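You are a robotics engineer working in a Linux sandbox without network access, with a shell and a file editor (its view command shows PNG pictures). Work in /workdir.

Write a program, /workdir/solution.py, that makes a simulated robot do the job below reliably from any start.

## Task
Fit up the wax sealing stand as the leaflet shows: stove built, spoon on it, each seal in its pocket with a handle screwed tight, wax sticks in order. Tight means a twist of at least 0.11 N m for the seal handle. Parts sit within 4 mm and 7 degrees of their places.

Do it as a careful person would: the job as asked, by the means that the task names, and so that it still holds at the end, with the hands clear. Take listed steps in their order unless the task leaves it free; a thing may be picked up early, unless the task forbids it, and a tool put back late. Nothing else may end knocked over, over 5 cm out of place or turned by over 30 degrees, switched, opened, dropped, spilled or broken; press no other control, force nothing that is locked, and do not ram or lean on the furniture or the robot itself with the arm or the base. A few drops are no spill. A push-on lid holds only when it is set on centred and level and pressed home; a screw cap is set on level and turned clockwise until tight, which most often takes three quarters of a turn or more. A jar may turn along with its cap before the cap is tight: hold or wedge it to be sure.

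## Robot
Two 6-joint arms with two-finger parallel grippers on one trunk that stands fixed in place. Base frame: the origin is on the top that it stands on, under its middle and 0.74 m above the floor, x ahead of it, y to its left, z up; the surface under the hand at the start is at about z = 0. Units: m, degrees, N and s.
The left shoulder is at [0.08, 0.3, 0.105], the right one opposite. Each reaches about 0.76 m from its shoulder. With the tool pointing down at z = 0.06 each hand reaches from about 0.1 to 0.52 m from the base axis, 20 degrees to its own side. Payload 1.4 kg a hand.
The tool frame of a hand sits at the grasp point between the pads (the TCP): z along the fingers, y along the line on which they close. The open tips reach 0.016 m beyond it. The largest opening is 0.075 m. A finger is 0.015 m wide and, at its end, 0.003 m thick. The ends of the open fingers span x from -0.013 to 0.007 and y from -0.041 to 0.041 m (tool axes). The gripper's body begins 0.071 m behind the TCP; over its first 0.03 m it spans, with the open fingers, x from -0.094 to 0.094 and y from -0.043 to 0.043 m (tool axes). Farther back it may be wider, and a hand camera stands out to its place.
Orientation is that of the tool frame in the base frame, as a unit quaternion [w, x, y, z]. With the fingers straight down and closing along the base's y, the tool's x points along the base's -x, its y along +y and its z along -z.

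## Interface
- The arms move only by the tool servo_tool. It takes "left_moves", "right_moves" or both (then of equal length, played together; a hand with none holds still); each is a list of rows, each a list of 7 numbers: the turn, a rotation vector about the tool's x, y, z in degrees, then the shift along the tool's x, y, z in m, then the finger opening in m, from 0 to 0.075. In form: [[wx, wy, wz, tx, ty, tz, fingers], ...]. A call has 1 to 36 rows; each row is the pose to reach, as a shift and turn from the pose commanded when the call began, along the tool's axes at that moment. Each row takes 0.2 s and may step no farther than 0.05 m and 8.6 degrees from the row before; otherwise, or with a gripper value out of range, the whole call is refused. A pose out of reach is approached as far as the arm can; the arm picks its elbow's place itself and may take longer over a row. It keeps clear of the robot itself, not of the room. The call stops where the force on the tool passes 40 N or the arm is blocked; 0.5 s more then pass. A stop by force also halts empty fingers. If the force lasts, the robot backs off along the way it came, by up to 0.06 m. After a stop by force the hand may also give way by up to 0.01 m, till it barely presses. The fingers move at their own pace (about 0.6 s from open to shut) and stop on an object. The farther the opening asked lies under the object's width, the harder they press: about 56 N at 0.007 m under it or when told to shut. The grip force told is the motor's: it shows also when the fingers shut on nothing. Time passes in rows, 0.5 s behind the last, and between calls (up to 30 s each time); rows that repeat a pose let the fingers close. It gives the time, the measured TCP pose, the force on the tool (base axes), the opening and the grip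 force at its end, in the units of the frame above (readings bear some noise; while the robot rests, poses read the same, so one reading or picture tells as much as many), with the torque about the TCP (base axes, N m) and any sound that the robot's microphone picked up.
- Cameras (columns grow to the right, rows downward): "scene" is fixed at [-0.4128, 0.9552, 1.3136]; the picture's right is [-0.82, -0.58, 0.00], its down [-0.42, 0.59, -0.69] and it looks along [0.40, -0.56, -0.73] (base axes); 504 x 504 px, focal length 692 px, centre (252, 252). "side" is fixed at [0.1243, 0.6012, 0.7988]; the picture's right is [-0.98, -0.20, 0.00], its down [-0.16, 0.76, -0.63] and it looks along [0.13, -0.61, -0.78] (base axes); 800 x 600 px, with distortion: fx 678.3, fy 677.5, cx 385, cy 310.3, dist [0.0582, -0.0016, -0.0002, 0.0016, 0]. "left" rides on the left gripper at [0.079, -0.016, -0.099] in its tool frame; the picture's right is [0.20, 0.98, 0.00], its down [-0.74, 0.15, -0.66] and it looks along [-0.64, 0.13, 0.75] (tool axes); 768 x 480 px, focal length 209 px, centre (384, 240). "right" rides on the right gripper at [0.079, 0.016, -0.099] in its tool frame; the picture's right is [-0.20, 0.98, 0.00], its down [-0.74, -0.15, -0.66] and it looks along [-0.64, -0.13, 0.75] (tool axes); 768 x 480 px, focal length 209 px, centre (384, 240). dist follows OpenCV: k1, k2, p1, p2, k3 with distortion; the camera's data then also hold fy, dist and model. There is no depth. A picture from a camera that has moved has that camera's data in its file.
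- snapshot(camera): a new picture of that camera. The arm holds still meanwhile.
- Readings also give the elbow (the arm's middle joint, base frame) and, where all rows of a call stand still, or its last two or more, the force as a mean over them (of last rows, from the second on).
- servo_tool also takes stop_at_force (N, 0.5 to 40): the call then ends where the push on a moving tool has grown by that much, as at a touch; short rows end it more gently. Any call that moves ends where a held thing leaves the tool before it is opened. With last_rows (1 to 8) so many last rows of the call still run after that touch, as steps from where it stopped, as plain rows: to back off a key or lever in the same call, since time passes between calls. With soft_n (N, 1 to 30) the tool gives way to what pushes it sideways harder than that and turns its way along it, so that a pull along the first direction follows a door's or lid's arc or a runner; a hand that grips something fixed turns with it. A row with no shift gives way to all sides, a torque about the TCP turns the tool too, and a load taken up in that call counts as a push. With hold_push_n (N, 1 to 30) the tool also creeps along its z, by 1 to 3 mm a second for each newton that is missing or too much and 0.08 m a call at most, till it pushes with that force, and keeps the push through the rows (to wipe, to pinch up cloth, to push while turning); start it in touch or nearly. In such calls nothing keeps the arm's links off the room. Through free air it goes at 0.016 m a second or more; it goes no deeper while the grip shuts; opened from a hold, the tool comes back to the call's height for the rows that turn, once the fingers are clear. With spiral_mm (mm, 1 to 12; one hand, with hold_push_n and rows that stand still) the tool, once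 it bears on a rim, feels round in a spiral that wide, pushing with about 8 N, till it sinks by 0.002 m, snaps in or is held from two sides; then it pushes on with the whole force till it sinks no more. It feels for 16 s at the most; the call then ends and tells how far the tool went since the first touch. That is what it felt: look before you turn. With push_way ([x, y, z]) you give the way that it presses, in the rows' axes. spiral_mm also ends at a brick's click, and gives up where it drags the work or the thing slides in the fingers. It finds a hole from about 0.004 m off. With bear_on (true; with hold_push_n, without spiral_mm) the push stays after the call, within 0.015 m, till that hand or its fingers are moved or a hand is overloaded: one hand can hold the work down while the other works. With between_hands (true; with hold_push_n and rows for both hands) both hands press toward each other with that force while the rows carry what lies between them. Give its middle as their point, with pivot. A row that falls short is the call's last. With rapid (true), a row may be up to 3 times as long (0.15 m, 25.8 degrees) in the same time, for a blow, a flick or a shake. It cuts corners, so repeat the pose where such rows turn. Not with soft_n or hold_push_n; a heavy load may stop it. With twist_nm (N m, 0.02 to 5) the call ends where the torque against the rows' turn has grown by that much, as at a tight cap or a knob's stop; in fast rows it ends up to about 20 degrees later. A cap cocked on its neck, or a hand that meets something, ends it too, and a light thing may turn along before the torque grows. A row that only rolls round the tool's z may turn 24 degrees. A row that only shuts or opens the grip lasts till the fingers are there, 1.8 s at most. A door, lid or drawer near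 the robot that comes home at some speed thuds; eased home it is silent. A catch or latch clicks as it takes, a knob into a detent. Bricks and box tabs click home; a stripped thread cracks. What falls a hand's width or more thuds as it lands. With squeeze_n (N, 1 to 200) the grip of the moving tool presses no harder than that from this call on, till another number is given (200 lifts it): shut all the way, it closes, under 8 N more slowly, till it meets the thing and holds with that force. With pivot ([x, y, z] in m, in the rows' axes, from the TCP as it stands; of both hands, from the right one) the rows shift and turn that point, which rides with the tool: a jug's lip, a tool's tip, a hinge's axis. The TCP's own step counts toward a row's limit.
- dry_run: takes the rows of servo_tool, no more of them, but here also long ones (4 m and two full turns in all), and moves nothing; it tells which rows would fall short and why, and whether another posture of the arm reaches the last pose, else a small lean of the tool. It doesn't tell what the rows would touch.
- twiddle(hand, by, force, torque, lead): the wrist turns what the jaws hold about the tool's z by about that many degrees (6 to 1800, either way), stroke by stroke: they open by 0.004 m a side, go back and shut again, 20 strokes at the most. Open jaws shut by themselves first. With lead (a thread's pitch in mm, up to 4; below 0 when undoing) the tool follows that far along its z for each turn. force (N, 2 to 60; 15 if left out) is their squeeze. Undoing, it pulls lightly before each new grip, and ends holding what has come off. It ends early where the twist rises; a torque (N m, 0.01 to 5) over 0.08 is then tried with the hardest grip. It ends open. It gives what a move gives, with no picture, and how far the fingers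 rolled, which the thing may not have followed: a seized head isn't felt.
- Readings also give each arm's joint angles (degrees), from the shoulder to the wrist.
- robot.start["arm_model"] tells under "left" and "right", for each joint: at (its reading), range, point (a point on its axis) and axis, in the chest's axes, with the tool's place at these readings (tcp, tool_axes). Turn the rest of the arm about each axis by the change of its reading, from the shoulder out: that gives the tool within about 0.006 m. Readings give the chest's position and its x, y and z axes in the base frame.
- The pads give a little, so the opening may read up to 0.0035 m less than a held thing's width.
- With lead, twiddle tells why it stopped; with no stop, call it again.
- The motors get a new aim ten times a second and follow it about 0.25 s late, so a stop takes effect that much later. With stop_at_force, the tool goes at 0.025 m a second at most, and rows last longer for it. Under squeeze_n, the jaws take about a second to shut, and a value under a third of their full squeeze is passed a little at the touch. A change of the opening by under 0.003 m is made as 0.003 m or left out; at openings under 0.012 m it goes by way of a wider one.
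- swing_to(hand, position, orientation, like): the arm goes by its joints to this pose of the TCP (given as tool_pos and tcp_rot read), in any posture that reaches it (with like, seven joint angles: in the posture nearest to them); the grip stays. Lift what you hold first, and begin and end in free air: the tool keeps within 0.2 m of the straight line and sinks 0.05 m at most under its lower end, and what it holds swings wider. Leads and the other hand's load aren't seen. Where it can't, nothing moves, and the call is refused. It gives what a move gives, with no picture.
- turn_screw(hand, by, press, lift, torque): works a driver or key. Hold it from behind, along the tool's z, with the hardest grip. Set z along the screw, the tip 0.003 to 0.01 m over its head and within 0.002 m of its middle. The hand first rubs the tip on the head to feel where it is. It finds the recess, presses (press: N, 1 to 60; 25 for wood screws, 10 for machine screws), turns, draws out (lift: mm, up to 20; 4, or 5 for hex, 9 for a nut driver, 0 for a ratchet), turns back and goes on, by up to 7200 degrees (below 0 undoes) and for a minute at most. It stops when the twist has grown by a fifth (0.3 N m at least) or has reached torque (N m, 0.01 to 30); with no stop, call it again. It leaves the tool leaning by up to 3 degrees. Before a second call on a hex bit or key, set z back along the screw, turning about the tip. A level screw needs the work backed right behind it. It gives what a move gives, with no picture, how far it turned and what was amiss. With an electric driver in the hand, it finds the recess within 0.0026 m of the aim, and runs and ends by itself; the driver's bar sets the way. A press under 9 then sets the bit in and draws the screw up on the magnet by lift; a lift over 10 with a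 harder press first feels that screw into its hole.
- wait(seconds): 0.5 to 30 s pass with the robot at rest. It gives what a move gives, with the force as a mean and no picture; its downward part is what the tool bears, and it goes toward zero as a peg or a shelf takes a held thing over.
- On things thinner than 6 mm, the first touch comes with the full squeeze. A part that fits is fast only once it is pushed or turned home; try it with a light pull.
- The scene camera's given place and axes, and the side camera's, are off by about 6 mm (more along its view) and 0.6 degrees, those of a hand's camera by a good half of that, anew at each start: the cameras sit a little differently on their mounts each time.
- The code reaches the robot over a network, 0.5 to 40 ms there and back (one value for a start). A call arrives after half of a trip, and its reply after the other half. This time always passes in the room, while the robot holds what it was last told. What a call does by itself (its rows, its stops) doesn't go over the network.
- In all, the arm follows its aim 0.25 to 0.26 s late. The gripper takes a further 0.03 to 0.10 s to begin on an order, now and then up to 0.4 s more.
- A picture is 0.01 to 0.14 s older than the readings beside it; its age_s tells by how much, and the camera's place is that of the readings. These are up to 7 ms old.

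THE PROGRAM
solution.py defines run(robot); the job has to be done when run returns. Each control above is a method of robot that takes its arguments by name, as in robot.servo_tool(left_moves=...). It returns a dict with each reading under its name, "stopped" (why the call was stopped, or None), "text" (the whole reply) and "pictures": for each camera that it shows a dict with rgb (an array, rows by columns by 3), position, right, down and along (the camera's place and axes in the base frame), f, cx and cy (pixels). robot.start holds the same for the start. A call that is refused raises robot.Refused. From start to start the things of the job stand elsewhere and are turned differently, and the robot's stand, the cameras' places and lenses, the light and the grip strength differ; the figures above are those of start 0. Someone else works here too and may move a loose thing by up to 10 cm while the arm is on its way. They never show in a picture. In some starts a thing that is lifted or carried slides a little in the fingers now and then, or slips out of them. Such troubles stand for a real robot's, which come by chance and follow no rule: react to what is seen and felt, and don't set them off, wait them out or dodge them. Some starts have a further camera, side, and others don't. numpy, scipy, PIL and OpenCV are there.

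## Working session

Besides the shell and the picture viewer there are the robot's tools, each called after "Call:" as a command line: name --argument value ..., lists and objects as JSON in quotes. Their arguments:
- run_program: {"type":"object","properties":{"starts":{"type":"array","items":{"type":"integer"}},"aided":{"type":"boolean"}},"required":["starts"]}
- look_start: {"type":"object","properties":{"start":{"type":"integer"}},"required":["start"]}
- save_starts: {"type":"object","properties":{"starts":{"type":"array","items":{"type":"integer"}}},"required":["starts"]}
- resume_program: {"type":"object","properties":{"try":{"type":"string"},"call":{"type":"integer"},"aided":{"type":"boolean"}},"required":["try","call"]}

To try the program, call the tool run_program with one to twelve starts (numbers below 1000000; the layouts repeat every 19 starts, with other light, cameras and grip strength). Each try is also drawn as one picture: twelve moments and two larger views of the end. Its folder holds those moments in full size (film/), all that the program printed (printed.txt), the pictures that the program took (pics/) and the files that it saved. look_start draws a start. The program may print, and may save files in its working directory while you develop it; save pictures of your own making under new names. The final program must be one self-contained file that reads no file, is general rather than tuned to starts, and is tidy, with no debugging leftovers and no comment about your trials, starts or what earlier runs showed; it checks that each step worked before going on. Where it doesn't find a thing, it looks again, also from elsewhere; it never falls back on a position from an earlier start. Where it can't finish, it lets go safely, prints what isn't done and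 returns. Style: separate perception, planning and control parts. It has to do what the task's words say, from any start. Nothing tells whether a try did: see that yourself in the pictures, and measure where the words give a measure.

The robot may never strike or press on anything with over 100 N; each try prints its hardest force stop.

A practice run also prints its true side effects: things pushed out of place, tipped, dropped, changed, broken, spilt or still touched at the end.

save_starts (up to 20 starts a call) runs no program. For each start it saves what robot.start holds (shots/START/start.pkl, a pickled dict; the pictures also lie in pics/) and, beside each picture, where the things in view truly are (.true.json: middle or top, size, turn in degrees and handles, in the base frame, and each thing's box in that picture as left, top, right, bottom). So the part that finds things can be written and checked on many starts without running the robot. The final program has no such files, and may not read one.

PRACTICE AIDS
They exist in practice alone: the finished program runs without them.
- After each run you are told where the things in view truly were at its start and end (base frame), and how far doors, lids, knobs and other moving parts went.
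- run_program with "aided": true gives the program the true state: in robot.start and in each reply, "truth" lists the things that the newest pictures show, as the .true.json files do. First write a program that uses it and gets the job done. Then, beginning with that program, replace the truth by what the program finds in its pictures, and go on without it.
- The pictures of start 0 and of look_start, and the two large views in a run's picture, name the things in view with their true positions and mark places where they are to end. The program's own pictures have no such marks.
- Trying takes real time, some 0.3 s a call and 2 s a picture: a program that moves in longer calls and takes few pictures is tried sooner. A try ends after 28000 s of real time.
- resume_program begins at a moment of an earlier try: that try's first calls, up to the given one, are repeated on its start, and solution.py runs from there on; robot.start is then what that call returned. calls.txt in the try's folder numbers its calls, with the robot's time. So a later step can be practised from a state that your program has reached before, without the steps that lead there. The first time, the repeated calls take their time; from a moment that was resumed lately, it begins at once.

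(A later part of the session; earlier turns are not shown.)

```bash
cd /workdir && cat src/00_head.py src/01_dev.py src/05_solid.py
```

```text
"""Fit up the wax sealing stand as its leaflet shows.

All poses are 4x4 matrices in the cell frame: the origin lies on the table under the middle of the stand, x points
away from the robot, z up. Every hand-camera picture is located in that frame from the stand's edges and the board's
grid, which also calibrates the arms.

Parts of this file: geometry, the things of the job, perception, planning, control, the job's steps.
"""
import itertools
import re
from collections import Counter
from dataclasses import dataclass
from functools import cached_property
from operator import attrgetter, itemgetter

import cv2
import numpy as np
from scipy.linalg import block_diag
from scipy.spatial.transform import Rotation

# ======================================================================================================== geometry

X, Y, Z = np.eye(3)
rad, deg = np.radians, np.degrees


def unit(v):
    return v / (np.linalg.norm(v, axis=-1, keepdims=True) + 1e-12)


def wrap(angle, period=2 * np.pi):
    return (angle + period / 2) % period - period / 2


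def rot(vector):
    """Rotation matrices of one or many rotation vectors."""
    vector = np.asarray(vector, float)
    if vector.ndim == 1:
        return cv2.Rodrigues(vector)[0]
    angle, cross = np.linalg.norm(vector, axis=-1)[..., None, None], np.cross(np.eye(3), unit(vector)[..., None, :])
    return np.eye(3) + np.sin(angle) * cross + (1 - np.cos(angle)) * cross @ cross


def spin(axis, angle):
    return rot(np.multiply.outer(angle, axis))


def rotvec(matrix):
    return Rotation.from_matrix(matrix).as_rotvec()


def frame(position=(0, 0, 0), rotation=np.eye(3)):
    position, rotation = np.asarray(position, float), np.asarray(rotation, float)
    pose = np.zeros(np.broadcast_shapes(position.shape[:-1], rotation.shape[:-2]) + (4, 4))
    pose[..., :3, :3], pose[..., :3, 3], pose[..., 3, 3] = rotation, position, 1
    return pose


def level_frame(x, y, yaw):
    return frame((x, y, 0), spin(Z, yaw))


def inv(pose):
    return np.linalg.inv(pose)


def carry(pose, points):
    """Points given in a frame, seen from outside it."""
    origin = pose[..., None, :3, 3] if np.ndim(points) > 1 else pose[..., :3, 3]
    return np.asarray(points) @ np.swapaxes(pose[..., :3, :3], -1, -2) + origin


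def shifted(pose, offset):
    return frame(pose[..., :3, 3] + offset, pose[..., :3, :3])


def turned(pose, vector, about):
    return frame(about, rot(vector)) @ frame(-np.asarray(about)) @ pose


def nudged(pose, step):
    """The pose shifted by step[:3] and turned about its own origin by step[3:], both in outer axes."""
    return frame(pose[..., :3, 3] + step[:3], rot(step[3:]) @ pose[..., :3, :3])


def gap(pose, origin):
    """The step that nudges origin to pose."""
    return np.r_[pose[:3, 3] - origin[:3, 3], rotvec(pose[:3, :3] @ origin[:3, :3].T)]


def doubt(shift, turn, axes=np.eye(3), lever=(0, 0, 0)):
    """A pose's covariance from spreads (m, degrees) along axes, turning about a point at lever from its origin."""
    turns = axes * rad(turn)
    root = np.block([[axes * shift, np.cross(lever, turns.T).T], [np.zeros((3, 3)), turns]])
    return root @ root.T


def tool_pose(position, yaw=0.0, pitch=0.0, lean=0.0):
    """Fingers down; pitch swings them outward along the yaw direction, lean swings them sideways."""
    return frame(position, spin(Z, yaw) @ spin(X, lean) @ spin(Y, -np.asarray(pitch)) @ np.diag([-1.0, 1, -1]))


def heading(vector):
    return np.arctan2(vector[..., 1], vector[..., 0])


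def angle_between(a, b):
    return np.arccos(np.clip(np.sum(unit(a) * unit(b), axis=-1), -1, 1))


def turn_between(a, b):
    """The rotation vector that takes one direction to another by the shortest way."""
    return unit(np.cross(a, b)) * angle_between(a, b)


def off_line(points, start, end):
    """How far points are from the line between two ends."""
    way = end - start
    shares = np.sum((points - start) * way, -1, keepdims=True) / np.sum(way * way, -1, keepdims=True)
    return np.linalg.norm(points - start - shares.clip(0, 1) * way, axis=-1)


def ring(a, b=None, count=24, start=0.0):
    """Corners of a polygon on an ellipse, anticlockwise."""
    t = start + np.arange(count) * 2 * np.pi / count
    return np.c_[a * np.cos(t), (b or a) * np.sin(t)]


def rectangle(a, b=None):
    return np.array([[1, 1], [-1, 1], [-1, -1], [1, -1]]) * [a, b or a]


def at_height(corners, z):
    return np.c_[corners, np.full(len(corners), z)]


def along_edges(corners, step, closed=True, margin=0.0):
    """Points on a polyline's edges, about a step apart, and the directions there."""
    corners = np.asarray(corners, float)
    points, directions = [], []
    for a, b in zip(corners, np.roll(corners, -1, 0) if closed else corners[1:]):
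        direction = unit(b - a)
        a, b = a + margin * direction, b - margin * direction
        count = max(1, round(np.linalg.norm(b - a) / step))
        points.append(a + np.outer((np.arange(count) + 0.5) / count, b - a))
        directions.append(np.tile(direction, (count, 1)))
    return np.vstack(points), np.vstack(directions)


def log(*a):
    with open('my.txt','a') as f: print(*a,file=f)
def fmt(g): return ' '.join('%.1f'%v for v in g[:3]*1e3)+' | '+' '.join('%.1f'%v for v in deg(g[3:]))
def true_at(part,scene): return TRUE(part,scene)
def true_held(arm,pose): return HELD(arm,pose)
def now(job): return NOW(job)
def where():
    import traceback,sys
    return ' '.join('%s:%d'%(f.name,f.lineno) for f in traceback.extract_tb(sys.exc_info()[2]))
FORCE_WITNESS=False
np.set_printoptions(suppress=True,precision=1,linewidth=200)
TROUBLES=[]
def dev_cap(job):
    TROUBLES.append(1)
    if len(TROUBLES)>=7 or float(now(job).split('/')[0])>2100: raise RuntimeError('dev cap')
class Solid:
    """A stack of rings with equal corner counts, bottom to top; each pair of rings spans a convex piece."""

    def __init__(self, rings, marks=()):
        """Marks are further outlines on the top (+1) or bottom (-1) face, as (corners, face)."""
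        self.rings = np.array(rings, float)
        low, high = self.rings[:-1], self.rings[1:]
        sides = unit(np.cross(np.roll(high, -1, 1) - low, high - np.roll(low, -1, 1)))
        top = unit(np.cross(high[-1], np.roll(high[-1], -1, 0)).sum(0))
        normals = np.concatenate([sides, np.broadcast_to([top, -top], (len(sides), 2, 3))], 1)
        anchors = np.concatenate([low, high[:, :1], low[:, :1]], 1)
        self.planes = np.concatenate([normals, np.sum(normals * anchors, -1, keepdims=True)], -1)
        faces = np.concatenate([np.broadcast_to(-top, sides[:1].shape), sides, np.broadcast_to(top, sides[:1].shape)])
        edges = [(self.rings, np.roll(self.rings, -1, 1), faces[:-1], faces[1:]), (low, high, np.roll(sides, 1, 1), sides)]
        edges += [(corners, np.roll(corners, -1, 0), np.tile(face * top, (len(corners), 1)), 0 * corners)
                  for corners, face in marks]
        self.edges = np.concatenate([np.stack(group, -2).reshape(-1, 4, 3) for group in edges])

    def crosses(self, points, eye):
        """Whether the lines from points to an eye pass through this solid."""
        heights = points @ self.planes[..., :3].reshape(-1, 3).T - self.planes[..., 3].ravel() + 3e-4
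        rates = (eye - points) @ self.planes[..., :3].reshape(-1, 3).T
        shares = (-heights / np.where(rates == 0, 1e-12, rates)).reshape(len(points), *self.planes.shape[:2])
        leaving = rates.reshape(shares.shape) >= 0
        first, last = np.where(leaving, 0, shares).max(-1), np.where(leaving, shares, 1).min(-1)
        return (np.maximum(first, 0) < np.minimum(last, 1)).any(-1)

    def distance(self, points):
        """How far points are from this solid, at least; negative inside."""
        heights = points @ self.planes[..., :3].reshape(-1, 3).T - self.planes[..., 3].ravel()
        return heights.reshape(len(points), *self.planes.shape[:2]).max(-1).min(-1)


def prism(corners, bottom, top, marks=()):
    return Solid([at_height(corners, bottom), at_height(corners, top)], marks)


def lathe(profile, marks=(), count=20, pose=np.eye(4)):
    """A solid of revolution from pairs of height and radius."""
    return Solid([carry(pose, at_height(ring(radius, count=count), z)) for z, radius in profile], marks)


class Shape:
    """Solids that move as one, with points sampled on their edges."""

    def __init__(self, *solids):
        self.solids = solids
        self.corners = np.vstack([solid.rings.reshape(-1, 3) for solid in solids])
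        starts, ends, left, right = np.concatenate([solid.edges for solid in solids]).swapaxes(0, 1)
        lengths = np.linalg.norm(ends - starts, axis=1)
        counts = np.ceil(lengths / 0.003).astype(int)
        edge = np.repeat(np.arange(len(counts)), counts)
        shares = np.concatenate([(np.arange(count) + 0.5) / count for count in counts])
        self.points = starts[edge] + (ends - starts)[edge] * shares[:, None]
        self.directions, self.left, self.right = unit(ends - starts)[edge], left[edge], right[edge]
        self.sharp = np.sum(self.left * self.right, 1) < 0.65

    def crosses(self, points, eye):
        return np.any([solid.crosses(points, eye) for solid in self.solids], 0)

    def distance(self, points):
        return np.min([solid.distance(points) for solid in self.solids], 0)

    def outline(self, eye):
        """The edge points that show from an eye, and the edges' directions."""
        sights = eye - self.points
        left, right = np.sum(self.left * sights, 1) > 0, np.sum(self.right * sights, 1) > 0
        shown = (left != right) | (left & right & self.sharp)
        shown &= np.abs(np.sum(unit(sights) * self.directions, 1)) < 0.93
        shown[shown] = ~self.crosses(self.points[shown], eye)
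        return self.points[shown], self.directions[shown]
```

```bash
cd /workdir && cat src/10_things.py
```

```text
# =========================================================================================== the things of the job

STAND_AHEAD = np.array([0.38, 0.0])  # in the robot's frame: where the search for the stand begins
BOARD_TOP, STAND_TOP, RACK_TOP = 0.009, 0.039, 0.025
BOARD = rectangle(0.165, 0.38) + [-0.06, 0]
TABLE = rectangle(0.32, 0.53) + [-0.06, 0]  # as much of it as matters
STAND = rectangle(0.068, 0.14)
GRID = 0.02
STOVE = np.array([0.025, 0.04])
TRIPOD = ring(0.0265, count=3, start=rad(-90))
STICK_HOLES = {'red': np.array([-0.044, 0.112]), 'green': np.array([-0.044, 0.072]), 'blue': np.array([-0.044, 0.032])}
POCKETS = {'square': np.array([0.036, -0.04]), 'hexagon': np.array([0.036, -0.106]), 'oval': np.array([-0.032, -0.073])}
SEAL_FACES = {'square': rectangle(0.011), 'hexagon': ring(0.0145, count=6, start=rad(30)), 'oval': ring(0.01, 0.0165, 20)}
OPENINGS = ([ring(0.0195) + STOVE] + [1.03 * SEAL_FACES[name] + POCKETS[name] for name in POCKETS]
            + [ring(0.0042, count=8) + STOVE + hole for hole in TRIPOD]
            + [rectangle(0.0058) + hole for hole in STICK_HOLES.values()])
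RACK_XS, LEG_RACK_Y, STICK_RACK_Y = (-0.03, 0.015, 0.06), 0.2, 0.265
RACKS = [rectangle(0.058, 0.0131) + [0.015, y] for y in (LEG_RACK_Y, STICK_RACK_Y)]
LYING = frame(rotation=spin(Y, np.pi / 2))

STAND_SHAPE = Shape(prism(STAND, BOARD_TOP, STAND_TOP),
                    prism(ring(0.003, count=8) + [0.025, 0.12], STAND_TOP, 0.077),
                    prism(rectangle(0.011, 0.003) + [0.025, 0.12], 0.077, 0.083),
                    *[prism(rectangle(0.002, 0.003) + [x, 0.12], 0.083, 0.093) for x in (0.016, 0.034)])
FITTINGS_SHAPE = Shape(prism(rectangle(0.015, 0.008) + [-0.145, 0.1], 0, 0.015),
                       *[prism(rack, 0, RACK_TOP) for rack in RACKS],
                       *[prism(ring(0.003, count=6) + [x, -0.27], 0, 0.016) for x in (-0.06, 0, 0.06)])
BOARD_SHAPE = Shape(prism(BOARD, 0, BOARD_TOP), *FITTINGS_SHAPE.solids)
BOARD_LABEL = rectangle(0.02, 0.06) + [-0.205, 0.305]
LEAFLET_FOOT, LEAFLET_TOP, LEAFLET_BACK = np.array([0.12, 0, 0]), np.array([0.272, 0, 0.265]), 0.32
LEAFLET_WIDTH, LEAFLET_PLAY, LEAFLET_DRAWING = 0.42, 0.07, np.array([-0.172, -0.032])  # the dark view from above, in y
UNSEEN_SHAPE = Shape(prism(TABLE, 0, 0.036), prism(rectangle(0.058, 0.045) + [0.015, 0.233], 0, 0.1))
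SURROUNDS_SHAPE = Shape(*[prism(rectangle(0.5, 0.05) + [-0.1, y], 0, 0.6) for y in (-0.63, 0.63)])  # never looked at
ROBOT_SHAPE = Shape(prism(ring(0.06, count=12), 0, 0.07), prism(ring(0.03, count=8), 0, 0.5),
                    *[prism(rectangle(0.045, 0.1) + [0.06, y], 0, 0.02) for y in (-0.3, 0.3)],
                    *[prism(ring(0.06, count=8) + [0.065, y], 0, 0.15) for y in (-0.3, 0.3)])


def leaflet_shape(width):
    rows = np.linspace(LEAFLET_FOOT, LEAFLET_TOP, 40)
    return Shape(Solid([at_height(rectangle((LEAFLET_BACK - x) / 2, width / 2) + [(LEAFLET_BACK + x) / 2, 0], z)
                        for x, _, z in rows]))


# Colours against the board's, as the logarithms of red over green, green, and blue over green: means and spreads.
COLOURS = {'board': ([0, 0, 0], [0.06, 0.35, 0.06]), 'white': ([0.24, 0.45, -0.21], [0.06, 0.3, 0.08]),
           'walnut': ([0.49, -0.66, -0.37], [0.08, 0.35, 0.1]), 'brass': ([0.5, -0.2, -0.93], [0.16, 0.5, 0.28]),
           'copper': ([0.78, -0.5, -0.59], [0.2, 0.6, 0.19]), 'beech': ([0.45, 0.1, -0.48], [0.08, 0.3, 0.1]),
           'black': ([0.2, -0.75, -0.1], [0.06, 0.35, 0.06]), 'maroon': ([0.85, -0.75, -0.15], [0.18, 0.3, 0.09]),
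           'red': ([1.34, -0.98, -0.14], [0.25, 0.35, 0.13]), 'green': ([-0.4, -0.51, -0.49], [0.26, 0.3, 0.12]),
           'blue': ([-0.15, -0.51, 0.43], [0.19, 0.3, 0.14])}
AKIN = [{'red', 'maroon'}, {'copper', 'beech'}, {'copper', 'brass'}]  # easily taken for each other
TINT = {name: number for number, name in enumerate([*COLOURS, 'rim', 'hidden'])}

FULL_OPENING = 0.075
# A fingertip's outline as the hand camera sees it, and the finger's hull: tool x, distance outward of the pad, tool z.
FINGER_OUTLINE = 1e-3 * np.array([[-22.6, -0.4, -6.9], [-3.5, -0.9, 13.9], [6.5, -0.5, 14.9], [7.5, 1.7, 14.2],
                                  [7.6, 6.4, -12.5], [7.7, 16.3, -36.5]])
FINGER_HULLS = [1e-3 * np.array([[-3.5, 0, 14.5], [7.5, 0, 14.8], [7.5, 1.8, 14.4], [7.6, 6.4, -12.5], [7.6, 0, -12.5],
                                 [-27, 0, -12.5]]),
                1e-3 * np.array([[7.6, 6.4, -12.5], [7.6, 0, -12.5], [-27, 0, -12.5], [8, 0, -66], [8, 30, -66],
                                 [-70, 0, -66], [-70, 30, -66]])]
BODY_HULL = np.array(list(itertools.product((-0.08, 0.0), (-0.06, 0.06), (-0.064, -0.1))))


def on_finger(points, side, opening):
    return np.c_[points[:, 0], side * (points[:, 1] + opening / 2), points[:, 2]]


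def finger_points(depths):
    """Points on a finger's pad and on its back, at depths along the tool's z."""
    knots = [-0.066, -0.0365, -0.0125, 0.015]
    points = []
    for z in depths:
        rear, thick = np.interp(z, knots, [-0.07, -0.047, -0.027, -0.0035]), np.interp(z, knots, [0.03, 0.0163, 0.0064, 0.002])
        points += [(x, w, z) for x in np.linspace(rear, 0.0076, int((0.0076 - rear) / 0.007) + 2) for w in (0, thick)]
    return np.array(points)


def block_points(low, high, step=0.02):
    axes = [np.linspace(a, b, int((b - a) / step) + 2) for a, b in zip(low, high)]
    points = np.array(list(itertools.product(*axes)))
    return points[((points == low) | (points == high)).any(1)]


FINGER = finger_points([0.015, 0.01, 0.004, -0.003, -0.0125, -0.023, -0.0365, -0.05])
HAND = np.vstack([block_points([-0.09, -0.052, -0.1], [0.008, 0.052, -0.068]),
                  block_points([-0.074, -0.03, -0.19], [-0.014, 0.03, -0.12], 0.035),
                  block_points([0.068, -0.03, -0.128], [0.105, 0.03, -0.088], 0.025)])
WRIST = block_points([-0.03, -0.03, -0.03], [0.08, 0.03, 0.1], 0.04)
# Balls (x, y, z, radius) that the robot keeps clear of its own body: the camera, the gripper's body, the fingers.
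HAND_BALLS = np.array([(0.088, 0, -0.107, 0.03)] + [(x, y, -0.08, 0.03) for x in (-0.085, -0.04, 0.005) for y in (-0.045, 0, 0.045)]
                      + [(x, side * y, z, 0.005) for side in (-1, 1)
                         for x, y, z in [(0.005, 0.04, 0.012), (0.008, 0.05, -0.03), (-0.03, 0.045, -0.02)]])


@dataclass
class Grasps:
    tools: np.ndarray  # tool poses in the part's frame
    widths: np.ndarray
    costs: np.ndarray

    def __add__(self, other):
        return Grasps(*(np.concatenate(pair) for pair in zip(vars(self).values(), vars(other).values())))

    def __getitem__(self, index):
        return Grasps(self.tools[index], self.widths[index], self.costs[index])


def pinches(places, width, reach, rise, pitches=range(-20, 41, 10), cost=0.0):
    """Grasps at places whose y is the closing line and whose z is up. The fingertips come down to reach under a place,
    and the pads bear up to rise over it."""
    pad = finger_points(np.linspace(0.015, -0.03, 46))[::2]
    tools = []
    for pitch in rad(pitches):
        points = carry(tool_pose((0, 0, 0), 0, pitch), pad)
        bearing = points[points[:, 2] <= points[:, 2].min() + reach + rise]
        tools.append(tool_pose((-bearing[:, 0].mean(), 0, -reach - points[:, 2].min()), 0, pitch))
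    tools = (np.reshape(places, (-1, 1, 4, 4)) @ np.array(tools)).reshape(-1, 4, 4)
    return Grasps(tools, np.full(len(tools), width), np.full(len(tools), cost))


ROUND = 24  # so many turns stand for all turns of a round part


def turns(count, start=0.0):
    return frame(rotation=spin(Z, start + np.arange(count) * 2 * np.pi / count))


def raised(z):
    return frame((0, 0, z))


def sideways(count, start=0.0):
    """Places on a part that lies on its side, either way round."""
    return turns(count, start)[:, None] @ inv(LYING) @ turns(2)


@dataclass(eq=False)
class Kind:
    """A kind of part. Its frame lies at the middle of its foot, as it stands in the finished stand."""
    name: str
    shape: Shape
    symmetry: np.ndarray  # turns that leave it looking the same
    grasps: Grasps
    rests: np.ndarray     # its poses on level ground, the usual one first
    spots: np.ndarray     # points in it, each with the tint that shows there
    squeeze: float = 55
    rack: float = None    # the y of the rack in which it is stored
    roller: np.ndarray = None  # a point on the axis along its x about which it can roll between the pads

    @cached_property
    def middle(self):
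        return carry(self.symmetry, (self.shape.corners.min(0) + self.shape.corners.max(0)) / 2).mean(0)

    @cached_property
    def reach(self):
        """How far it stands out from each axis through its middle."""
        return np.linalg.norm(np.cross((self.shape.corners - self.middle)[:, None], np.eye(3)), axis=2).max(0)

    @property
    def stores(self):
        return frame(np.reshape([(x, self.rack, BOARD_TOP) for x in RACK_XS if self.rack], (-1, 3)))

    def nearest_up(self, poses):
        """The direction in the part that points up in the level rest nearest to each pose."""
        ups = poses[..., 2, :3]
        if len(self.symmetry) == ROUND:
            rests = carry(frame(rotation=spin(Z, heading(ups))), np.abs(self.rests[:, 2, :3]))
        else:
            rests = (self.rests[:, None] @ self.symmetry)[..., 2, :3].reshape(-1, 3) + 0 * ups[..., None, :]
        return np.take_along_axis(rests, np.sum(rests * ups[..., None, :], -1).argmax(-1)[..., None, None], -2)[..., 0, :]

    def doubt(self, pose, shift, turn):
        """The covariance of a pose, from spreads of the middle (m) and of the turns about it (degrees)."""
        return doubt(shift, turn, lever=pose[:3, :3] @ self.middle)

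    def lean(self, poses):
        """How far poses are tilted out of a level rest."""
        return angle_between(poses[..., 2, :3], self.nearest_up(poses))

    def aligned(self, pose, like):
        """Of the poses in which it looks as it does in one, the nearest to another."""
        turn = inv(pose) @ like
        angle = np.arctan2(turn[1, 0] - turn[0, 1], turn[0, 0] + turn[1, 1])
        left = 0 if len(self.symmetry) == ROUND else wrap(angle, 2 * np.pi / len(self.symmetry))
        return pose @ frame(rotation=spin(Z, angle - left))

    def near(self, pose, other, shift, turn):
        """Whether two poses agree within a shift of the middle and a turn in degrees."""
        miss = gap(self.aligned(pose, other) @ frame(self.middle), other @ frame(self.middle))
        return np.linalg.norm(miss[:3]) < shift and np.linalg.norm(miss[3:]) < rad(turn)


def resting(shape, *tilts):
    """Poses on the ground z = 0 with the middle over the origin, for turns given as rotation vectors in degrees."""
    middle, rotations = (shape.corners.min(0) + shape.corners.max(0)) / 2, rot(rad(tilts))
    return np.array([frame(np.r_[-(turn @ middle)[:2], -(shape.corners @ turn[2]).min()], turn) for turn in rotations])


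def spots(**groups):
    return np.vstack([np.c_[points, np.full(len(points), TINT[colour])] for colour, points in groups.items()])


def hoops(*profile, count=4):
    """Points on rings, given as pairs of height and radius."""
    return np.vstack([at_height(ring(radius, count=count, start=k), z) for k, (z, radius) in enumerate(profile)])


def tea_light():
    shape = Shape(lathe([(0, 0.019), (0.0148, 0.019)], count=28))
    return Kind('tea light', shape, turns(ROUND), pinches(raised(0.0128) @ turns(ROUND), 0.038, 0.004, 0.002),
                resting(shape, (0, 0, 0)), spots(white=hoops((0.0145, 0.0155), (0.0145, 0.008), count=7),
                                                 rim=hoops((0.0148, 0.0187), count=16)), 15)


def stove_leg():
    shape = Shape(lathe([(0, 0.004), (0.061, 0.004)], count=12),
                  lathe([(0.061, 0.0023), (0.065, 0.002), (0.069, 0.0005)], count=8))
    grasps = (pinches(raised(0.05) @ turns(ROUND), 0.008, 0.01, 0.01, range(0, 41, 10))
              + pinches(raised(0.048) @ sideways(ROUND), 0.008, 0.0032, 0.002, range(-40, 1, 10), 0.5))
    return Kind('stove leg', shape, turns(ROUND), grasps, resting(shape, (0, 90, 0), (0, 0, 0)),
                spots(brass=np.outer(np.linspace(0.003, 0.06, 16), Z)), rack=LEG_RACK_Y)


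def stove_plate():
    corners = np.vstack([corner + 0.0077 * ring(1, count=12, start=heading(corner) - rad(60))[:5] for corner in TRIPOD])
    holes = [ring(0.0132)] + [ring(0.0027, count=8) + corner for corner in TRIPOD]
    shape = Shape(prism(corners, 0, 0.008, [(at_height(hole, 0.008), 1) for hole in holes]))
    across = turns(3)[:, None] @ frame((0, -0.0066, 0.004)) @ turns(2)
    return Kind('stove plate', shape, turns(3), pinches(across, 0.055, 0.0032, 0.004, range(-10, 31, 10)),
                resting(shape, (0, 0, 0)), spots(black=at_height(along_edges(0.88 * corners, 0.009)[0], 0.006)))


def seal(name, count, width, start):
    shape = Shape(prism(SEAL_FACES[name], 0, 0.018), lathe([(0.018, 0.003), (0.027, 0.003)], count=10))
    grasps = (pinches(raised(0.014) @ turns(count, start), width, 0.004, 0.004)
              + pinches(raised(0.023) @ turns(ROUND), 0.006, 0.004, 0.004, range(-10, 31, 10), 0.6)
              + pinches(raised(0.012) @ sideways(count), np.ptp(SEAL_FACES[name][:, 1]), 0.004, 0.004, range(-50, -19, 10), 1))
    return Kind(f'{name} seal', shape, turns(count), grasps, resting(shape, (0, 0, 0), (0, 90, 0)),
                spots(brass=np.vstack([at_height(along_edges(0.8 * SEAL_FACES[name], 0.009)[0][::1 + 2 * (count == 2)], z)
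                                       for z in (0.003, 0.016)] + [[0.021 * Z, 0.025 * Z]])))


def seal_handle():
    profile = [(14, 7), (19, 6), (26, 6.7), (36, 8.9), (45, 11.6), (51, 12.9), (57, 13.1), (62.5, 12), (67.5, 9.2), (70.6, 4)]
    shape = Shape(lathe([(0, 0.008), (0.014, 0.008)], [(at_height(ring(0.004, count=10), 0), -1)], 16),
                  lathe(1e-3 * np.array(profile), count=16))
    grasps = (pinches(raised(0.055) @ turns(ROUND), 0.026, 0.008, 0.004, range(0, 41, 10))
              + pinches(raised(0.055) @ sideways(ROUND), 0.026, 0.008, 0.004, range(-40, 41, 10)))
    return Kind('seal handle', shape, turns(ROUND), grasps, resting(shape, (0, 84.5, 0), (0, 0, 0)),
                spots(brass=hoops((0.003, 0.005), (0.01, 0.005)),
                      maroon=hoops((0.02, 0.004), (0.032, 0.006), (0.044, 0.009), (0.055, 0.01), (0.066, 0.006))))


def melting_spoon():
    shape = Shape(lathe([(0, 0.004), (0.006, 0.0086), (0.012, 0.0107)]),
                  lathe([(0.012, 0.017), (0.0135, 0.017)], [(at_height(ring(0.0114), 0.0135), 1)]),
                  prism(rectangle(0.015, 0.0025) + [0.03, 0], 0.012, 0.0135),
                  lathe([(0.045, 0.0048), (0.048, 0.006), (0.098, 0.006), (0.102, 0.0036)], count=12,
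                        pose=raised(0.0117) @ LYING))
    along = frame([(x, 0, 0.0117) for x in (0.056, 0.064)])[:, None, None]
    rolls = frame(rotation=spin(X, rad(np.arange(-40, 41, 10))))[:, None]
    places = along @ rolls @ turns(2)
    grasps = pinches(places, 0.012, 0.005, 0.002) + pinches(places, 0.012, 0.003, 0.002, cost=1)
    return Kind('melting spoon', shape, turns(1), grasps, resting(shape, (0, 3.4, 0)),
                spots(copper=np.vstack([hoops((0.013, 0.014), count=10), [(x, 0, 0.013) for x in (0.022, 0.03, 0.038)]]),
                      beech=carry(raised(0.0117) @ LYING, hoops(*[(z, 0.003) for z in np.linspace(0.049, 0.098, 7)], count=2))),
                roller=0.0117 * Z)


def wax_stick(colour):
    shape = Shape(prism(rectangle(0.0053), 0, 0.09))
    grasps = (pinches(raised(0.076) @ turns(4), 0.011, 0.01, 0.01, range(0, 41, 10))
              + pinches(raised(0.07) @ sideways(4), 0.011, 0.0045, 0.003, range(-40, 1, 10), 0.5))
    return Kind(f'{colour} wax stick', shape, turns(4), grasps, resting(shape, (0, 90, 0), (0, 0, 0)),
                spots(**{colour: np.vstack([at_height(rectangle(0.004), z) for z in np.linspace(0.02, 0.087, 5)])}), 25, STICK_RACK_Y)


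TEA_LIGHT, LEG, PLATE, HANDLE, SPOON = tea_light(), stove_leg(), stove_plate(), seal_handle(), melting_spoon()
SEALS = {'square': seal('square', 4, 0.022, 0), 'hexagon': seal('hexagon', 6, 0.025, rad(30)),
         'oval': seal('oval', 2, 0.02, rad(90))}
STICKS = {colour: wax_stick(colour) for colour in STICK_HOLES}


class Trouble(Exception):
    """A step did not go as planned."""


class Refusal(Trouble):
    """A move was not begun."""


class Impasse(Trouble):
    """A step could not be planned."""


@dataclass(eq=False)
class Seat:
    """A part's place in the stand's frame, and the way into it."""
    kind: Kind
    pose: np.ndarray
    depth: float         # how far the part sinks from the first touch on
    tilt: float = 0.0    # the lean at which its leading edge is slid home; negative where it goes over a stud
    leads: tuple = tuple(range(0, 360, 30))  # the directions in which it can be slid, in degrees
    thread: float = 0.0  # how far it is then screwed down
    covers: tuple = ()   # the seats that have to be filled first

    @property
    def doubt(self):
        return self.kind.doubt(self.pose, [0.0008, 0.0008, 0.0008 + self.thread / 4], [1.2, 1.2, 2])

    def snapped(self, pose):
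        """The pose in this seat that a pose comes close to; None if there is none."""
        exact = self.kind.aligned(shifted(self.pose, np.clip(pose[2, 3] - self.pose[2, 3], -self.thread, 0) * Z), pose)
        return exact if self.kind.near(pose, exact, 0.003, 5.5) else None


@dataclass(eq=False)
class Part:
    kind: Kind
    pose: np.ndarray = None   # in the cell, or in the stand's frame if it has a seat; None while it is held or lost
    doubt: np.ndarray = None  # that pose's covariance
    seat: Seat = None
    last: np.ndarray = None   # its pose in the cell when it was lost
    tight: bool = False


def sunk(kind, place, depth, tilt, *leads):
    return Seat(kind, frame((*place, STAND_TOP - depth)), depth, rad(tilt), *leads)


DIAGONALS = (45, 135, 225, 315)
THREAD_PITCH = 0.001


def leaflet_order():
    """The seats in the order in which the leaflet fills them; of the legs, the far one comes first."""
    stove = [sunk(TEA_LIGHT, STOVE, 0.006, 5)] + [sunk(LEG, STOVE + hole, 0.0195, 10) for hole in TRIPOD[[1, 0, 2]]]
    plate = Seat(PLATE, frame((*STOVE, 0.0808)), 0.008, covers=tuple(stove))
    seals = [sunk(SEALS[name], POCKETS[name], 0.0078, 8, leads)
             for name, leads in [('square', DIAGONALS), ('hexagon', range(30, 360, 60)), ('oval', (90, 270))]]
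    handles = [Seat(HANDLE, seat.pose @ raised(0.0222), 0.0048, -rad(8), thread=0.004, covers=(seat,)) for seat in seals]
    spoon = Seat(SPOON, frame((*STOVE, 0.0778), spin(X, rad(1.5)) @ spin(Z, np.pi / 2)), 0.011, covers=(plate,))
    sticks = [sunk(STICKS[colour], hole, 0.02, 8, DIAGONALS) for colour, hole in STICK_HOLES.items()]
    return [*stove, plate, *seals, *handles, spoon, *sticks]


SEATS = leaflet_order()
```

```bash
cd /workdir && cat src/60_arm.py src/35_scene.py
```

```text
# ========================================================================================================= control

@dataclass
class Load:
    part: Part
    pose: np.ndarray   # in the tool, by the last picture
    known: np.ndarray  # the same, as gripped or as last seen from the side
    opening: float
    doubtful: bool = False  # it may have slid


def between(start, end, step, turn):
    """Poses on the straight way from start to end, the end included."""
    change = gap(end, start)
    count = int(max(np.linalg.norm(change[:3]) / step, np.linalg.norm(change[3:]) / turn)) + 1
    return [nudged(start, change * k / count) for k in range(1, count + 1)]


class Arm:
    """One arm: it moves the tool to true poses in the cell, and calibrates itself with each picture."""

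    # The joints are springs toward their aims, with a friction that grows with their load.
    STIFFNESS, FRICTION, LOAD_FRICTION = np.array([80, 80, 80, 10, 10, 10]), [0.35, 0.27, 0.33, 0.05, 0.08, 0.07], 0.165
    DAMPING = np.array([0, 0, 0, 0.8, 0.8, 0.8])  # in rows: how much longer the wrist takes to follow
    LONGEST_ROW, WIDEST_ROW, MOST_ROWS, CALMING_ROWS = 0.048, rad(8.3), 36, 3

    def __init__(self, robot, side, scene):
        self.robot, self.side, self.scene = robot, side, scene
        start = robot.start
        self.kinematics = Kinematics(start['arm_model'][side], start['chest position'])
        self.calibration = Calibration(self.kinematics, STAND_AHEAD)
        self.joints, self.slack = self.kinematics.rest, np.zeros(6)
        self.read(start)
        self.aim, self.bias, self.fingers = self.joints, np.zeros(6), FULL_OPENING
        axes = np.transpose([start['pictures'][side][key] for key in ('right', 'down', 'along')])
        self.mount = frame([0.0789, 0.016 if side == 'right' else -0.016, -0.0991],
                           rot(rotvec(self.kinematics.tool[:3, :3].T @ axes)))
        self.picture, self.blank, self.load = None, None, None

    # ---- readings

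    def read(self, reply):
        turn = Rotation.from_quat(np.roll(reply[self.side + '_tcp_rot'], -1)).as_matrix()
        joints = self.kinematics.inverse(frame(reply[self.side + '_tool_pos'], turn))[0]
        self.calibration.travel(joints - self.joints)
        self.joints = joints
        self.opening, self.force, self.moment = (np.array(reply[f'{self.side}_{key}'])
                                                 for key in ('opening', 'force', 'moment'))

    @property
    def tool(self):
        return self.calibration.predict(self.joints, self.slack)

    @property
    def held(self):
        """The pose of the part in the hand."""
        return self.tool @ self.load.pose

    # ---- pictures

    def snap(self):
        return Picture(self.robot.snapshot(camera=self.side)['pictures'][self.side], self.mount, self.opening)

    def look(self, picture=None):
        """Take a picture, find where it was taken from, and learn from that."""
        picture = picture or self.snap()
        guess, slopes, covariance = self.calibration.expect(self.joints, self.slack, self.mount)
        bodies = self.scene.loose() + ([(self.load.part.kind.shape, self.held)] if self.load else [])
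        found = self.scene.landmarks.locate(picture, guess, covariance, bodies)
        if found:
            self.calibration.learn(slopes, covariance, *found)
        picture.located, picture.pose = bool(found), nudged(guess, found[0]) if found else guess
        self.picture = picture
        return picture

    def find_stand(self):
        """Tie the arm to the cell by a first picture of the stand."""
        picture = self.blank = self.snap()
        self.mount = picture.mount = fit_mount([picture], self.mount)
        guess, slopes, covariance = self.calibration.expect(self.joints, self.slack, self.mount)
        pose, agreement = Landmarks.search(picture, guess, np.sqrt(np.diag(covariance)))
        if agreement < 0.8:
            return False
        information = np.diag(np.r_[[0.005] * 3, rad([1.2] * 3)] ** -2)
        step = np.linalg.solve(np.linalg.inv(covariance) + information, information @ gap(pose, guess))
        self.calibration.learn(slopes, covariance, step, information)
        return self.look(picture).located

    # ---- motion

    def lag(self, joints, torques=0):
        """How far a moving joint trails its aim."""
        return (self.FRICTION + self.LOAD_FRICTION * np.abs(self.kinematics.loads(joints) - torques)) / self.STIFFNESS

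    def path_of(self, tools):
        path = self.calibration.joints_for(tools)[0]
        if self.kinematics.room(path).min() < 0:
            raise Refusal('a pose is out of reach')
        return path

    def aims_for(self, start, path, torques):
        """Aims that lead the joints along a path and exert torques, in spite of friction, play and damping."""
        aims, at = [], start
        path, torques = (np.concatenate([values, [values[-1]] * self.CALMING_ROWS]) for values in (path, torques))
        speeds = np.gradient(np.vstack([start, path]), axis=0)[1:]
        for joints, speed, torque in zip(path, speeds, torques):
            moving = np.abs(joints - at) > rad(0.08)
            self.slack, at = np.where(moving, np.sign(joints - at), self.slack), np.where(moving, joints, at)
            lead = (self.lag(joints, torque) + self.calibration.PLAY) * self.slack + self.DAMPING * speed
            aims.append(at + lead + torque / self.STIFFNESS + self.bias)
        return aims

    def send(self, aims, **options):
        """Play joint aims as rows; returns the reply of the last call."""
        poses, steps = [self.kinematics.forward(self.aim)[0]], [self.aim]
        for aim in aims:
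            count = len(between(poses[-1], self.kinematics.forward(aim)[0], 0.9 * self.LONGEST_ROW, 0.9 * self.WIDEST_ROW))
            for step in np.linspace(steps[-1], aim, count + 1)[1:]:
                steps.append(step)
                poses.append(self.kinematics.forward(step)[0])
        for first in range(0, len(poses) - 1, self.MOST_ROWS):
            rows = inv(poses[first]) @ np.array(poses[first + 1:first + 1 + self.MOST_ROWS])
            rows = np.c_[deg(rotvec(rows[:, :3, :3])), rows[:, :3, 3], np.full(len(rows), self.fingers)]
            moves, postures = {self.side + '_moves': rows.tolist()}, np.array(steps[first + 1:first + 1 + len(rows)])
            try:
                self.rehearse(moves, postures)
                reply = self.robot.servo_tool(**moves, **options)
            except self.robot.Refused as refusal:
                raise Refusal(str(refusal)) from refusal
            self.read(reply)
            self.aim = postures[-1]
            if reply['stopped'] or 'out of reach' in reply['text']:
                self.aim = self.joints + self.bias + (0 if reply['stopped'] else self.lag(self.joints) * self.slack)
                log('  STOP', reply['stopped'], self.opening, self.force)
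                raise Trouble(reply['stopped'] or 'the arm fell short of a pose')
        return reply

    def rehearse(self, moves, postures):
        """Ask the robot beforehand about rows that come near its body or a joint's end."""
        if self.kinematics.elbow_room(postures).min() < 0.04 or self.kinematics.room(postures).min() < rad(2):
            short = re.search(r'fall short: row (\d+)', self.robot.dry_run(**moves)['text'])
            if short:
                self.kinematics.shun(postures[int(short[1]) - 1], 5)
                log('  refused', deg(self.kinematics.shunned[-1]), self.kinematics.elbow_room(self.kinematics.shunned[-1]))
                raise Refusal('the robot would be in its own way')

    def follow(self, path):
        """Move through free air along joint vectors, easing into the last."""
        start = self.joints - self.calibration.PLAY * self.slack
        before = path[-2] if len(path) > 1 else start
        path = np.vstack([path[:-1], before + np.outer([0.7, 1.0], path[-1] - before)])
        reply = self.send(self.aims_for(start, path, 0 * path))
        surplus = self.aim - self.joints - self.lag(self.joints) * self.slack - self.bias
        self.bias = self.bias + np.where(np.abs(self.joints - start) > rad(0.4), 0.6, 0.3) * surplus.clip(-0.02, 0.02)
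        return reply

    def line(self, *poses, step=0.02, turn=rad(5)):
        """Move the tool in straight lines through poses."""
        way = [self.tool]
        for pose in poses:
            way += between(way[-1], pose, step, turn)
        return self.follow(self.path_of(np.array(way[1:])))

    def travel(self, tool):
        """Move to a tool pose over whatever stands in the way."""
        return self.follow(plan_route(self, self.path_of(tool), self.fingers, Relief(self.scene.bodies())))

    def settle(self, goal, tolerance):
        """Bring the tool to the pose that goal() gives, by eye; returns how far it is off."""
        for _ in range(3):
            self.line(goal())
            self.look()
            miss = np.linalg.norm(gap(self.tool, goal())[:3])
            if miss < tolerance:
                break
        return miss

    def press(self, stroke, point):
        """Move in touch. The stroke lists tool poses, each with the force to exert at a point of the tool."""
        poses, forces = (np.array(column) for column in zip(*stroke))
        path = self.path_of(poses)
        tools, points, axes = self.kinematics.forward(path)
        torques = np.sum(np.cross(axes, carry(tools, point) - points) * forces, -1).T
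        return self.send(self.aims_for(path[0], path[1:], torques[1:]))

    def grip(self, opening, squeeze=200):
        self.fingers = float(np.clip(opening, 0, FULL_OPENING))
        return self.send([self.aim], squeeze_n=squeeze)


class Scene:
    """Where everything is believed to be."""

    def __init__(self):
        self.landmarks = Landmarks()
        self.leaflet = leaflet_shape(LEAFLET_WIDTH + 2 * LEAFLET_PLAY), np.eye(4)
        self.robot = frame(np.r_[-STAND_AHEAD, 0])
        self.unseen = [(UNSEEN_SHAPE, np.eye(4))]
        # Parts that are sought together are found in this order, the plainest first.
        self.parts = [Part(kind) for kind in (*STICKS.values(), *[LEG] * 3, *[HANDLE] * 3, SPOON, PLATE, *SEALS.values(), TEA_LIGHT)]

    @property
    def stand(self):
        return level_frame(*self.landmarks.stand)

    def pose(self, part):
        return self.stand @ part.pose if part.seat else part.pose

    def lose(self, part, last):
        part.pose, part.seat, part.last, part.tight = None, None, last, False

    def occupant(self, seat):
        return next((part for part in self.parts if part.seat is seat), None)

    def covered(self, part):
        return any(other.seat and part.seat in other.seat.covers for other in self.parts)

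    def accept(self, part, seat):
        """Count a loose part as seated if it is where a seat would have it."""
        exact = None if part.pose is None else seat.snapped(inv(self.stand) @ part.pose)
        if exact is not None:
            part.pose, part.doubt, part.seat = exact, seat.doubt, seat
        return exact is not None

    def loose(self, without=()):
        """The shapes and poses of the parts that lie or sit somewhere."""
        return [(part.kind.shape, self.pose(part)) for part in self.parts if part.pose is not None and part not in without]

    def bodies(self, without=()):
        """Everything to keep clear of, with the lost parts where they were last."""
        lost = [(part.kind.shape, part.last) for part in self.parts if part.last is not None]
        return [(BOARD_SHAPE, np.eye(4)), (STAND_SHAPE, self.stand), (ROBOT_SHAPE, self.robot),
                (SURROUNDS_SHAPE, np.eye(4)), self.leaflet] + self.unseen + lost + self.loose(without)

    def ground(self, margin):
        """Points just over the open ground, up to a margin around the board."""
        xs, ys = (np.arange(low - margin, high + margin + 1e-3, 0.04) for low, high in zip(BOARD[2], BOARD[0]))
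        points = at_height(np.array(list(itertools.product(xs, ys))), 0)
        points[:, 2] = np.maximum(self.floor(points), BOARD_TOP) + 0.005
        covered = (points[:, 0] > LEAFLET_FOOT[0] - 0.02) & (np.abs(points[:, 1]) < LEAFLET_WIDTH / 2)
        return points[~covered & (ROBOT_SHAPE.distance(carry(inv(self.robot), points)) > 0.01)]

    def floor(self, points):
        """The height of the table, the board or the stand under points."""
        on_board = ((points[..., :2] < BOARD[0]) & (points[..., :2] > BOARD[2])).all(-1)
        on_stand = (np.abs(carry(inv(self.stand), points)[..., :2]) < STAND[0]).all(-1)
        return np.where(on_stand, STAND_TOP, BOARD_TOP * on_board)

    def dropped(self, kind, poses):
        """Poses raised or lowered till the part touches the floor."""
        corners = carry(poses, kind.shape.corners[::1 + len(kind.shape.corners) // 60])
        return shifted(poses, (self.floor(corners) - corners[..., 2]).max(-1)[..., None] * Z)

    def screens(self, pose, without=()):
        """What may hide something at a pose from the camera."""
        near = [body for body in self.loose(without) if np.linalg.norm(body[1][:3, 3] - pose[:3, 3]) < 0.13]
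        return [(FITTINGS_SHAPE, np.eye(4)), (STAND_SHAPE, self.stand)] + near

    def examine(self, kind, pose, covariance, pictures, without=()):
        """Fit a part that is supposed to be at a pose."""
        views = [(picture, picture.pose) for picture in pictures]
        return fit_shape(kind.shape, pose, covariance, views, self.screens(pose, without))

    def track(self, part, pictures):
        """Refine a part's pose by pictures; it is lost if they belie it, or if it has left its seat."""
        kind, pose, seat = part.kind, self.pose(part), part.seat
        fit = self.examine(kind, pose, part.doubt, sharpest(pictures, kind, pose), [part])
        log('    track', kind.name, fmt(gap(kind.aligned(fit.pose, pose), pose)), fit.count, '%.2f' % fit.support)
        if fit.count >= 20:
            part.pose, part.seat = kind.aligned(fit.pose, pose), None
            if fit.support < BORNE_OUT or seat and not self.accept(part, seat):
                self.lose(part, pose)

    def place_leaflet(self, pictures):
        """Find how far the leaflet stands to the side, by the dark drawing near its foot."""
        shifts = np.arange(-LEAFLET_PLAY, LEAFLET_PLAY, 0.002)
        ys = shifts[:, None, None] + LEAFLET_DRAWING[:, None] + np.outer([1, -1], [-0.006, 0.006])
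        rows = LEAFLET_FOOT + np.outer(np.linspace(0.12, 0.24, 6), LEAFLET_TOP - LEAFLET_FOOT)
        points = (rows + np.multiply.outer(ys, Y)[..., None, :]).reshape(-1, 3)
        total, count = np.zeros((2, len(shifts), 2))
        for picture in pictures:
            pixels = picture.project(points)
            shown = picture.within(picture.free, pixels) & ~STAND_SHAPE.crosses(points, picture.pose[:3, 3])
            column, row = np.clip(pixels.round(), 0, picture.size - 1).astype(int).T
            values = np.where(shown, picture.brightness[row, column], np.nan).reshape(*ys.shape, -1)
            steps = values[:, :, 0] - values[:, :, 1]
            total, count = total + np.nansum(steps, -1), count + np.isfinite(steps).sum(-1)
        contrast = (total / (count + 3)).min(1)
        log('leaflet', shifts[contrast.argmax()], contrast.max(), np.median(contrast))
        if contrast.max() > 0.4:
            self.leaflet = leaflet_shape(LEAFLET_WIDTH + 0.015), frame(shifts[contrast.argmax()] * Y)
```

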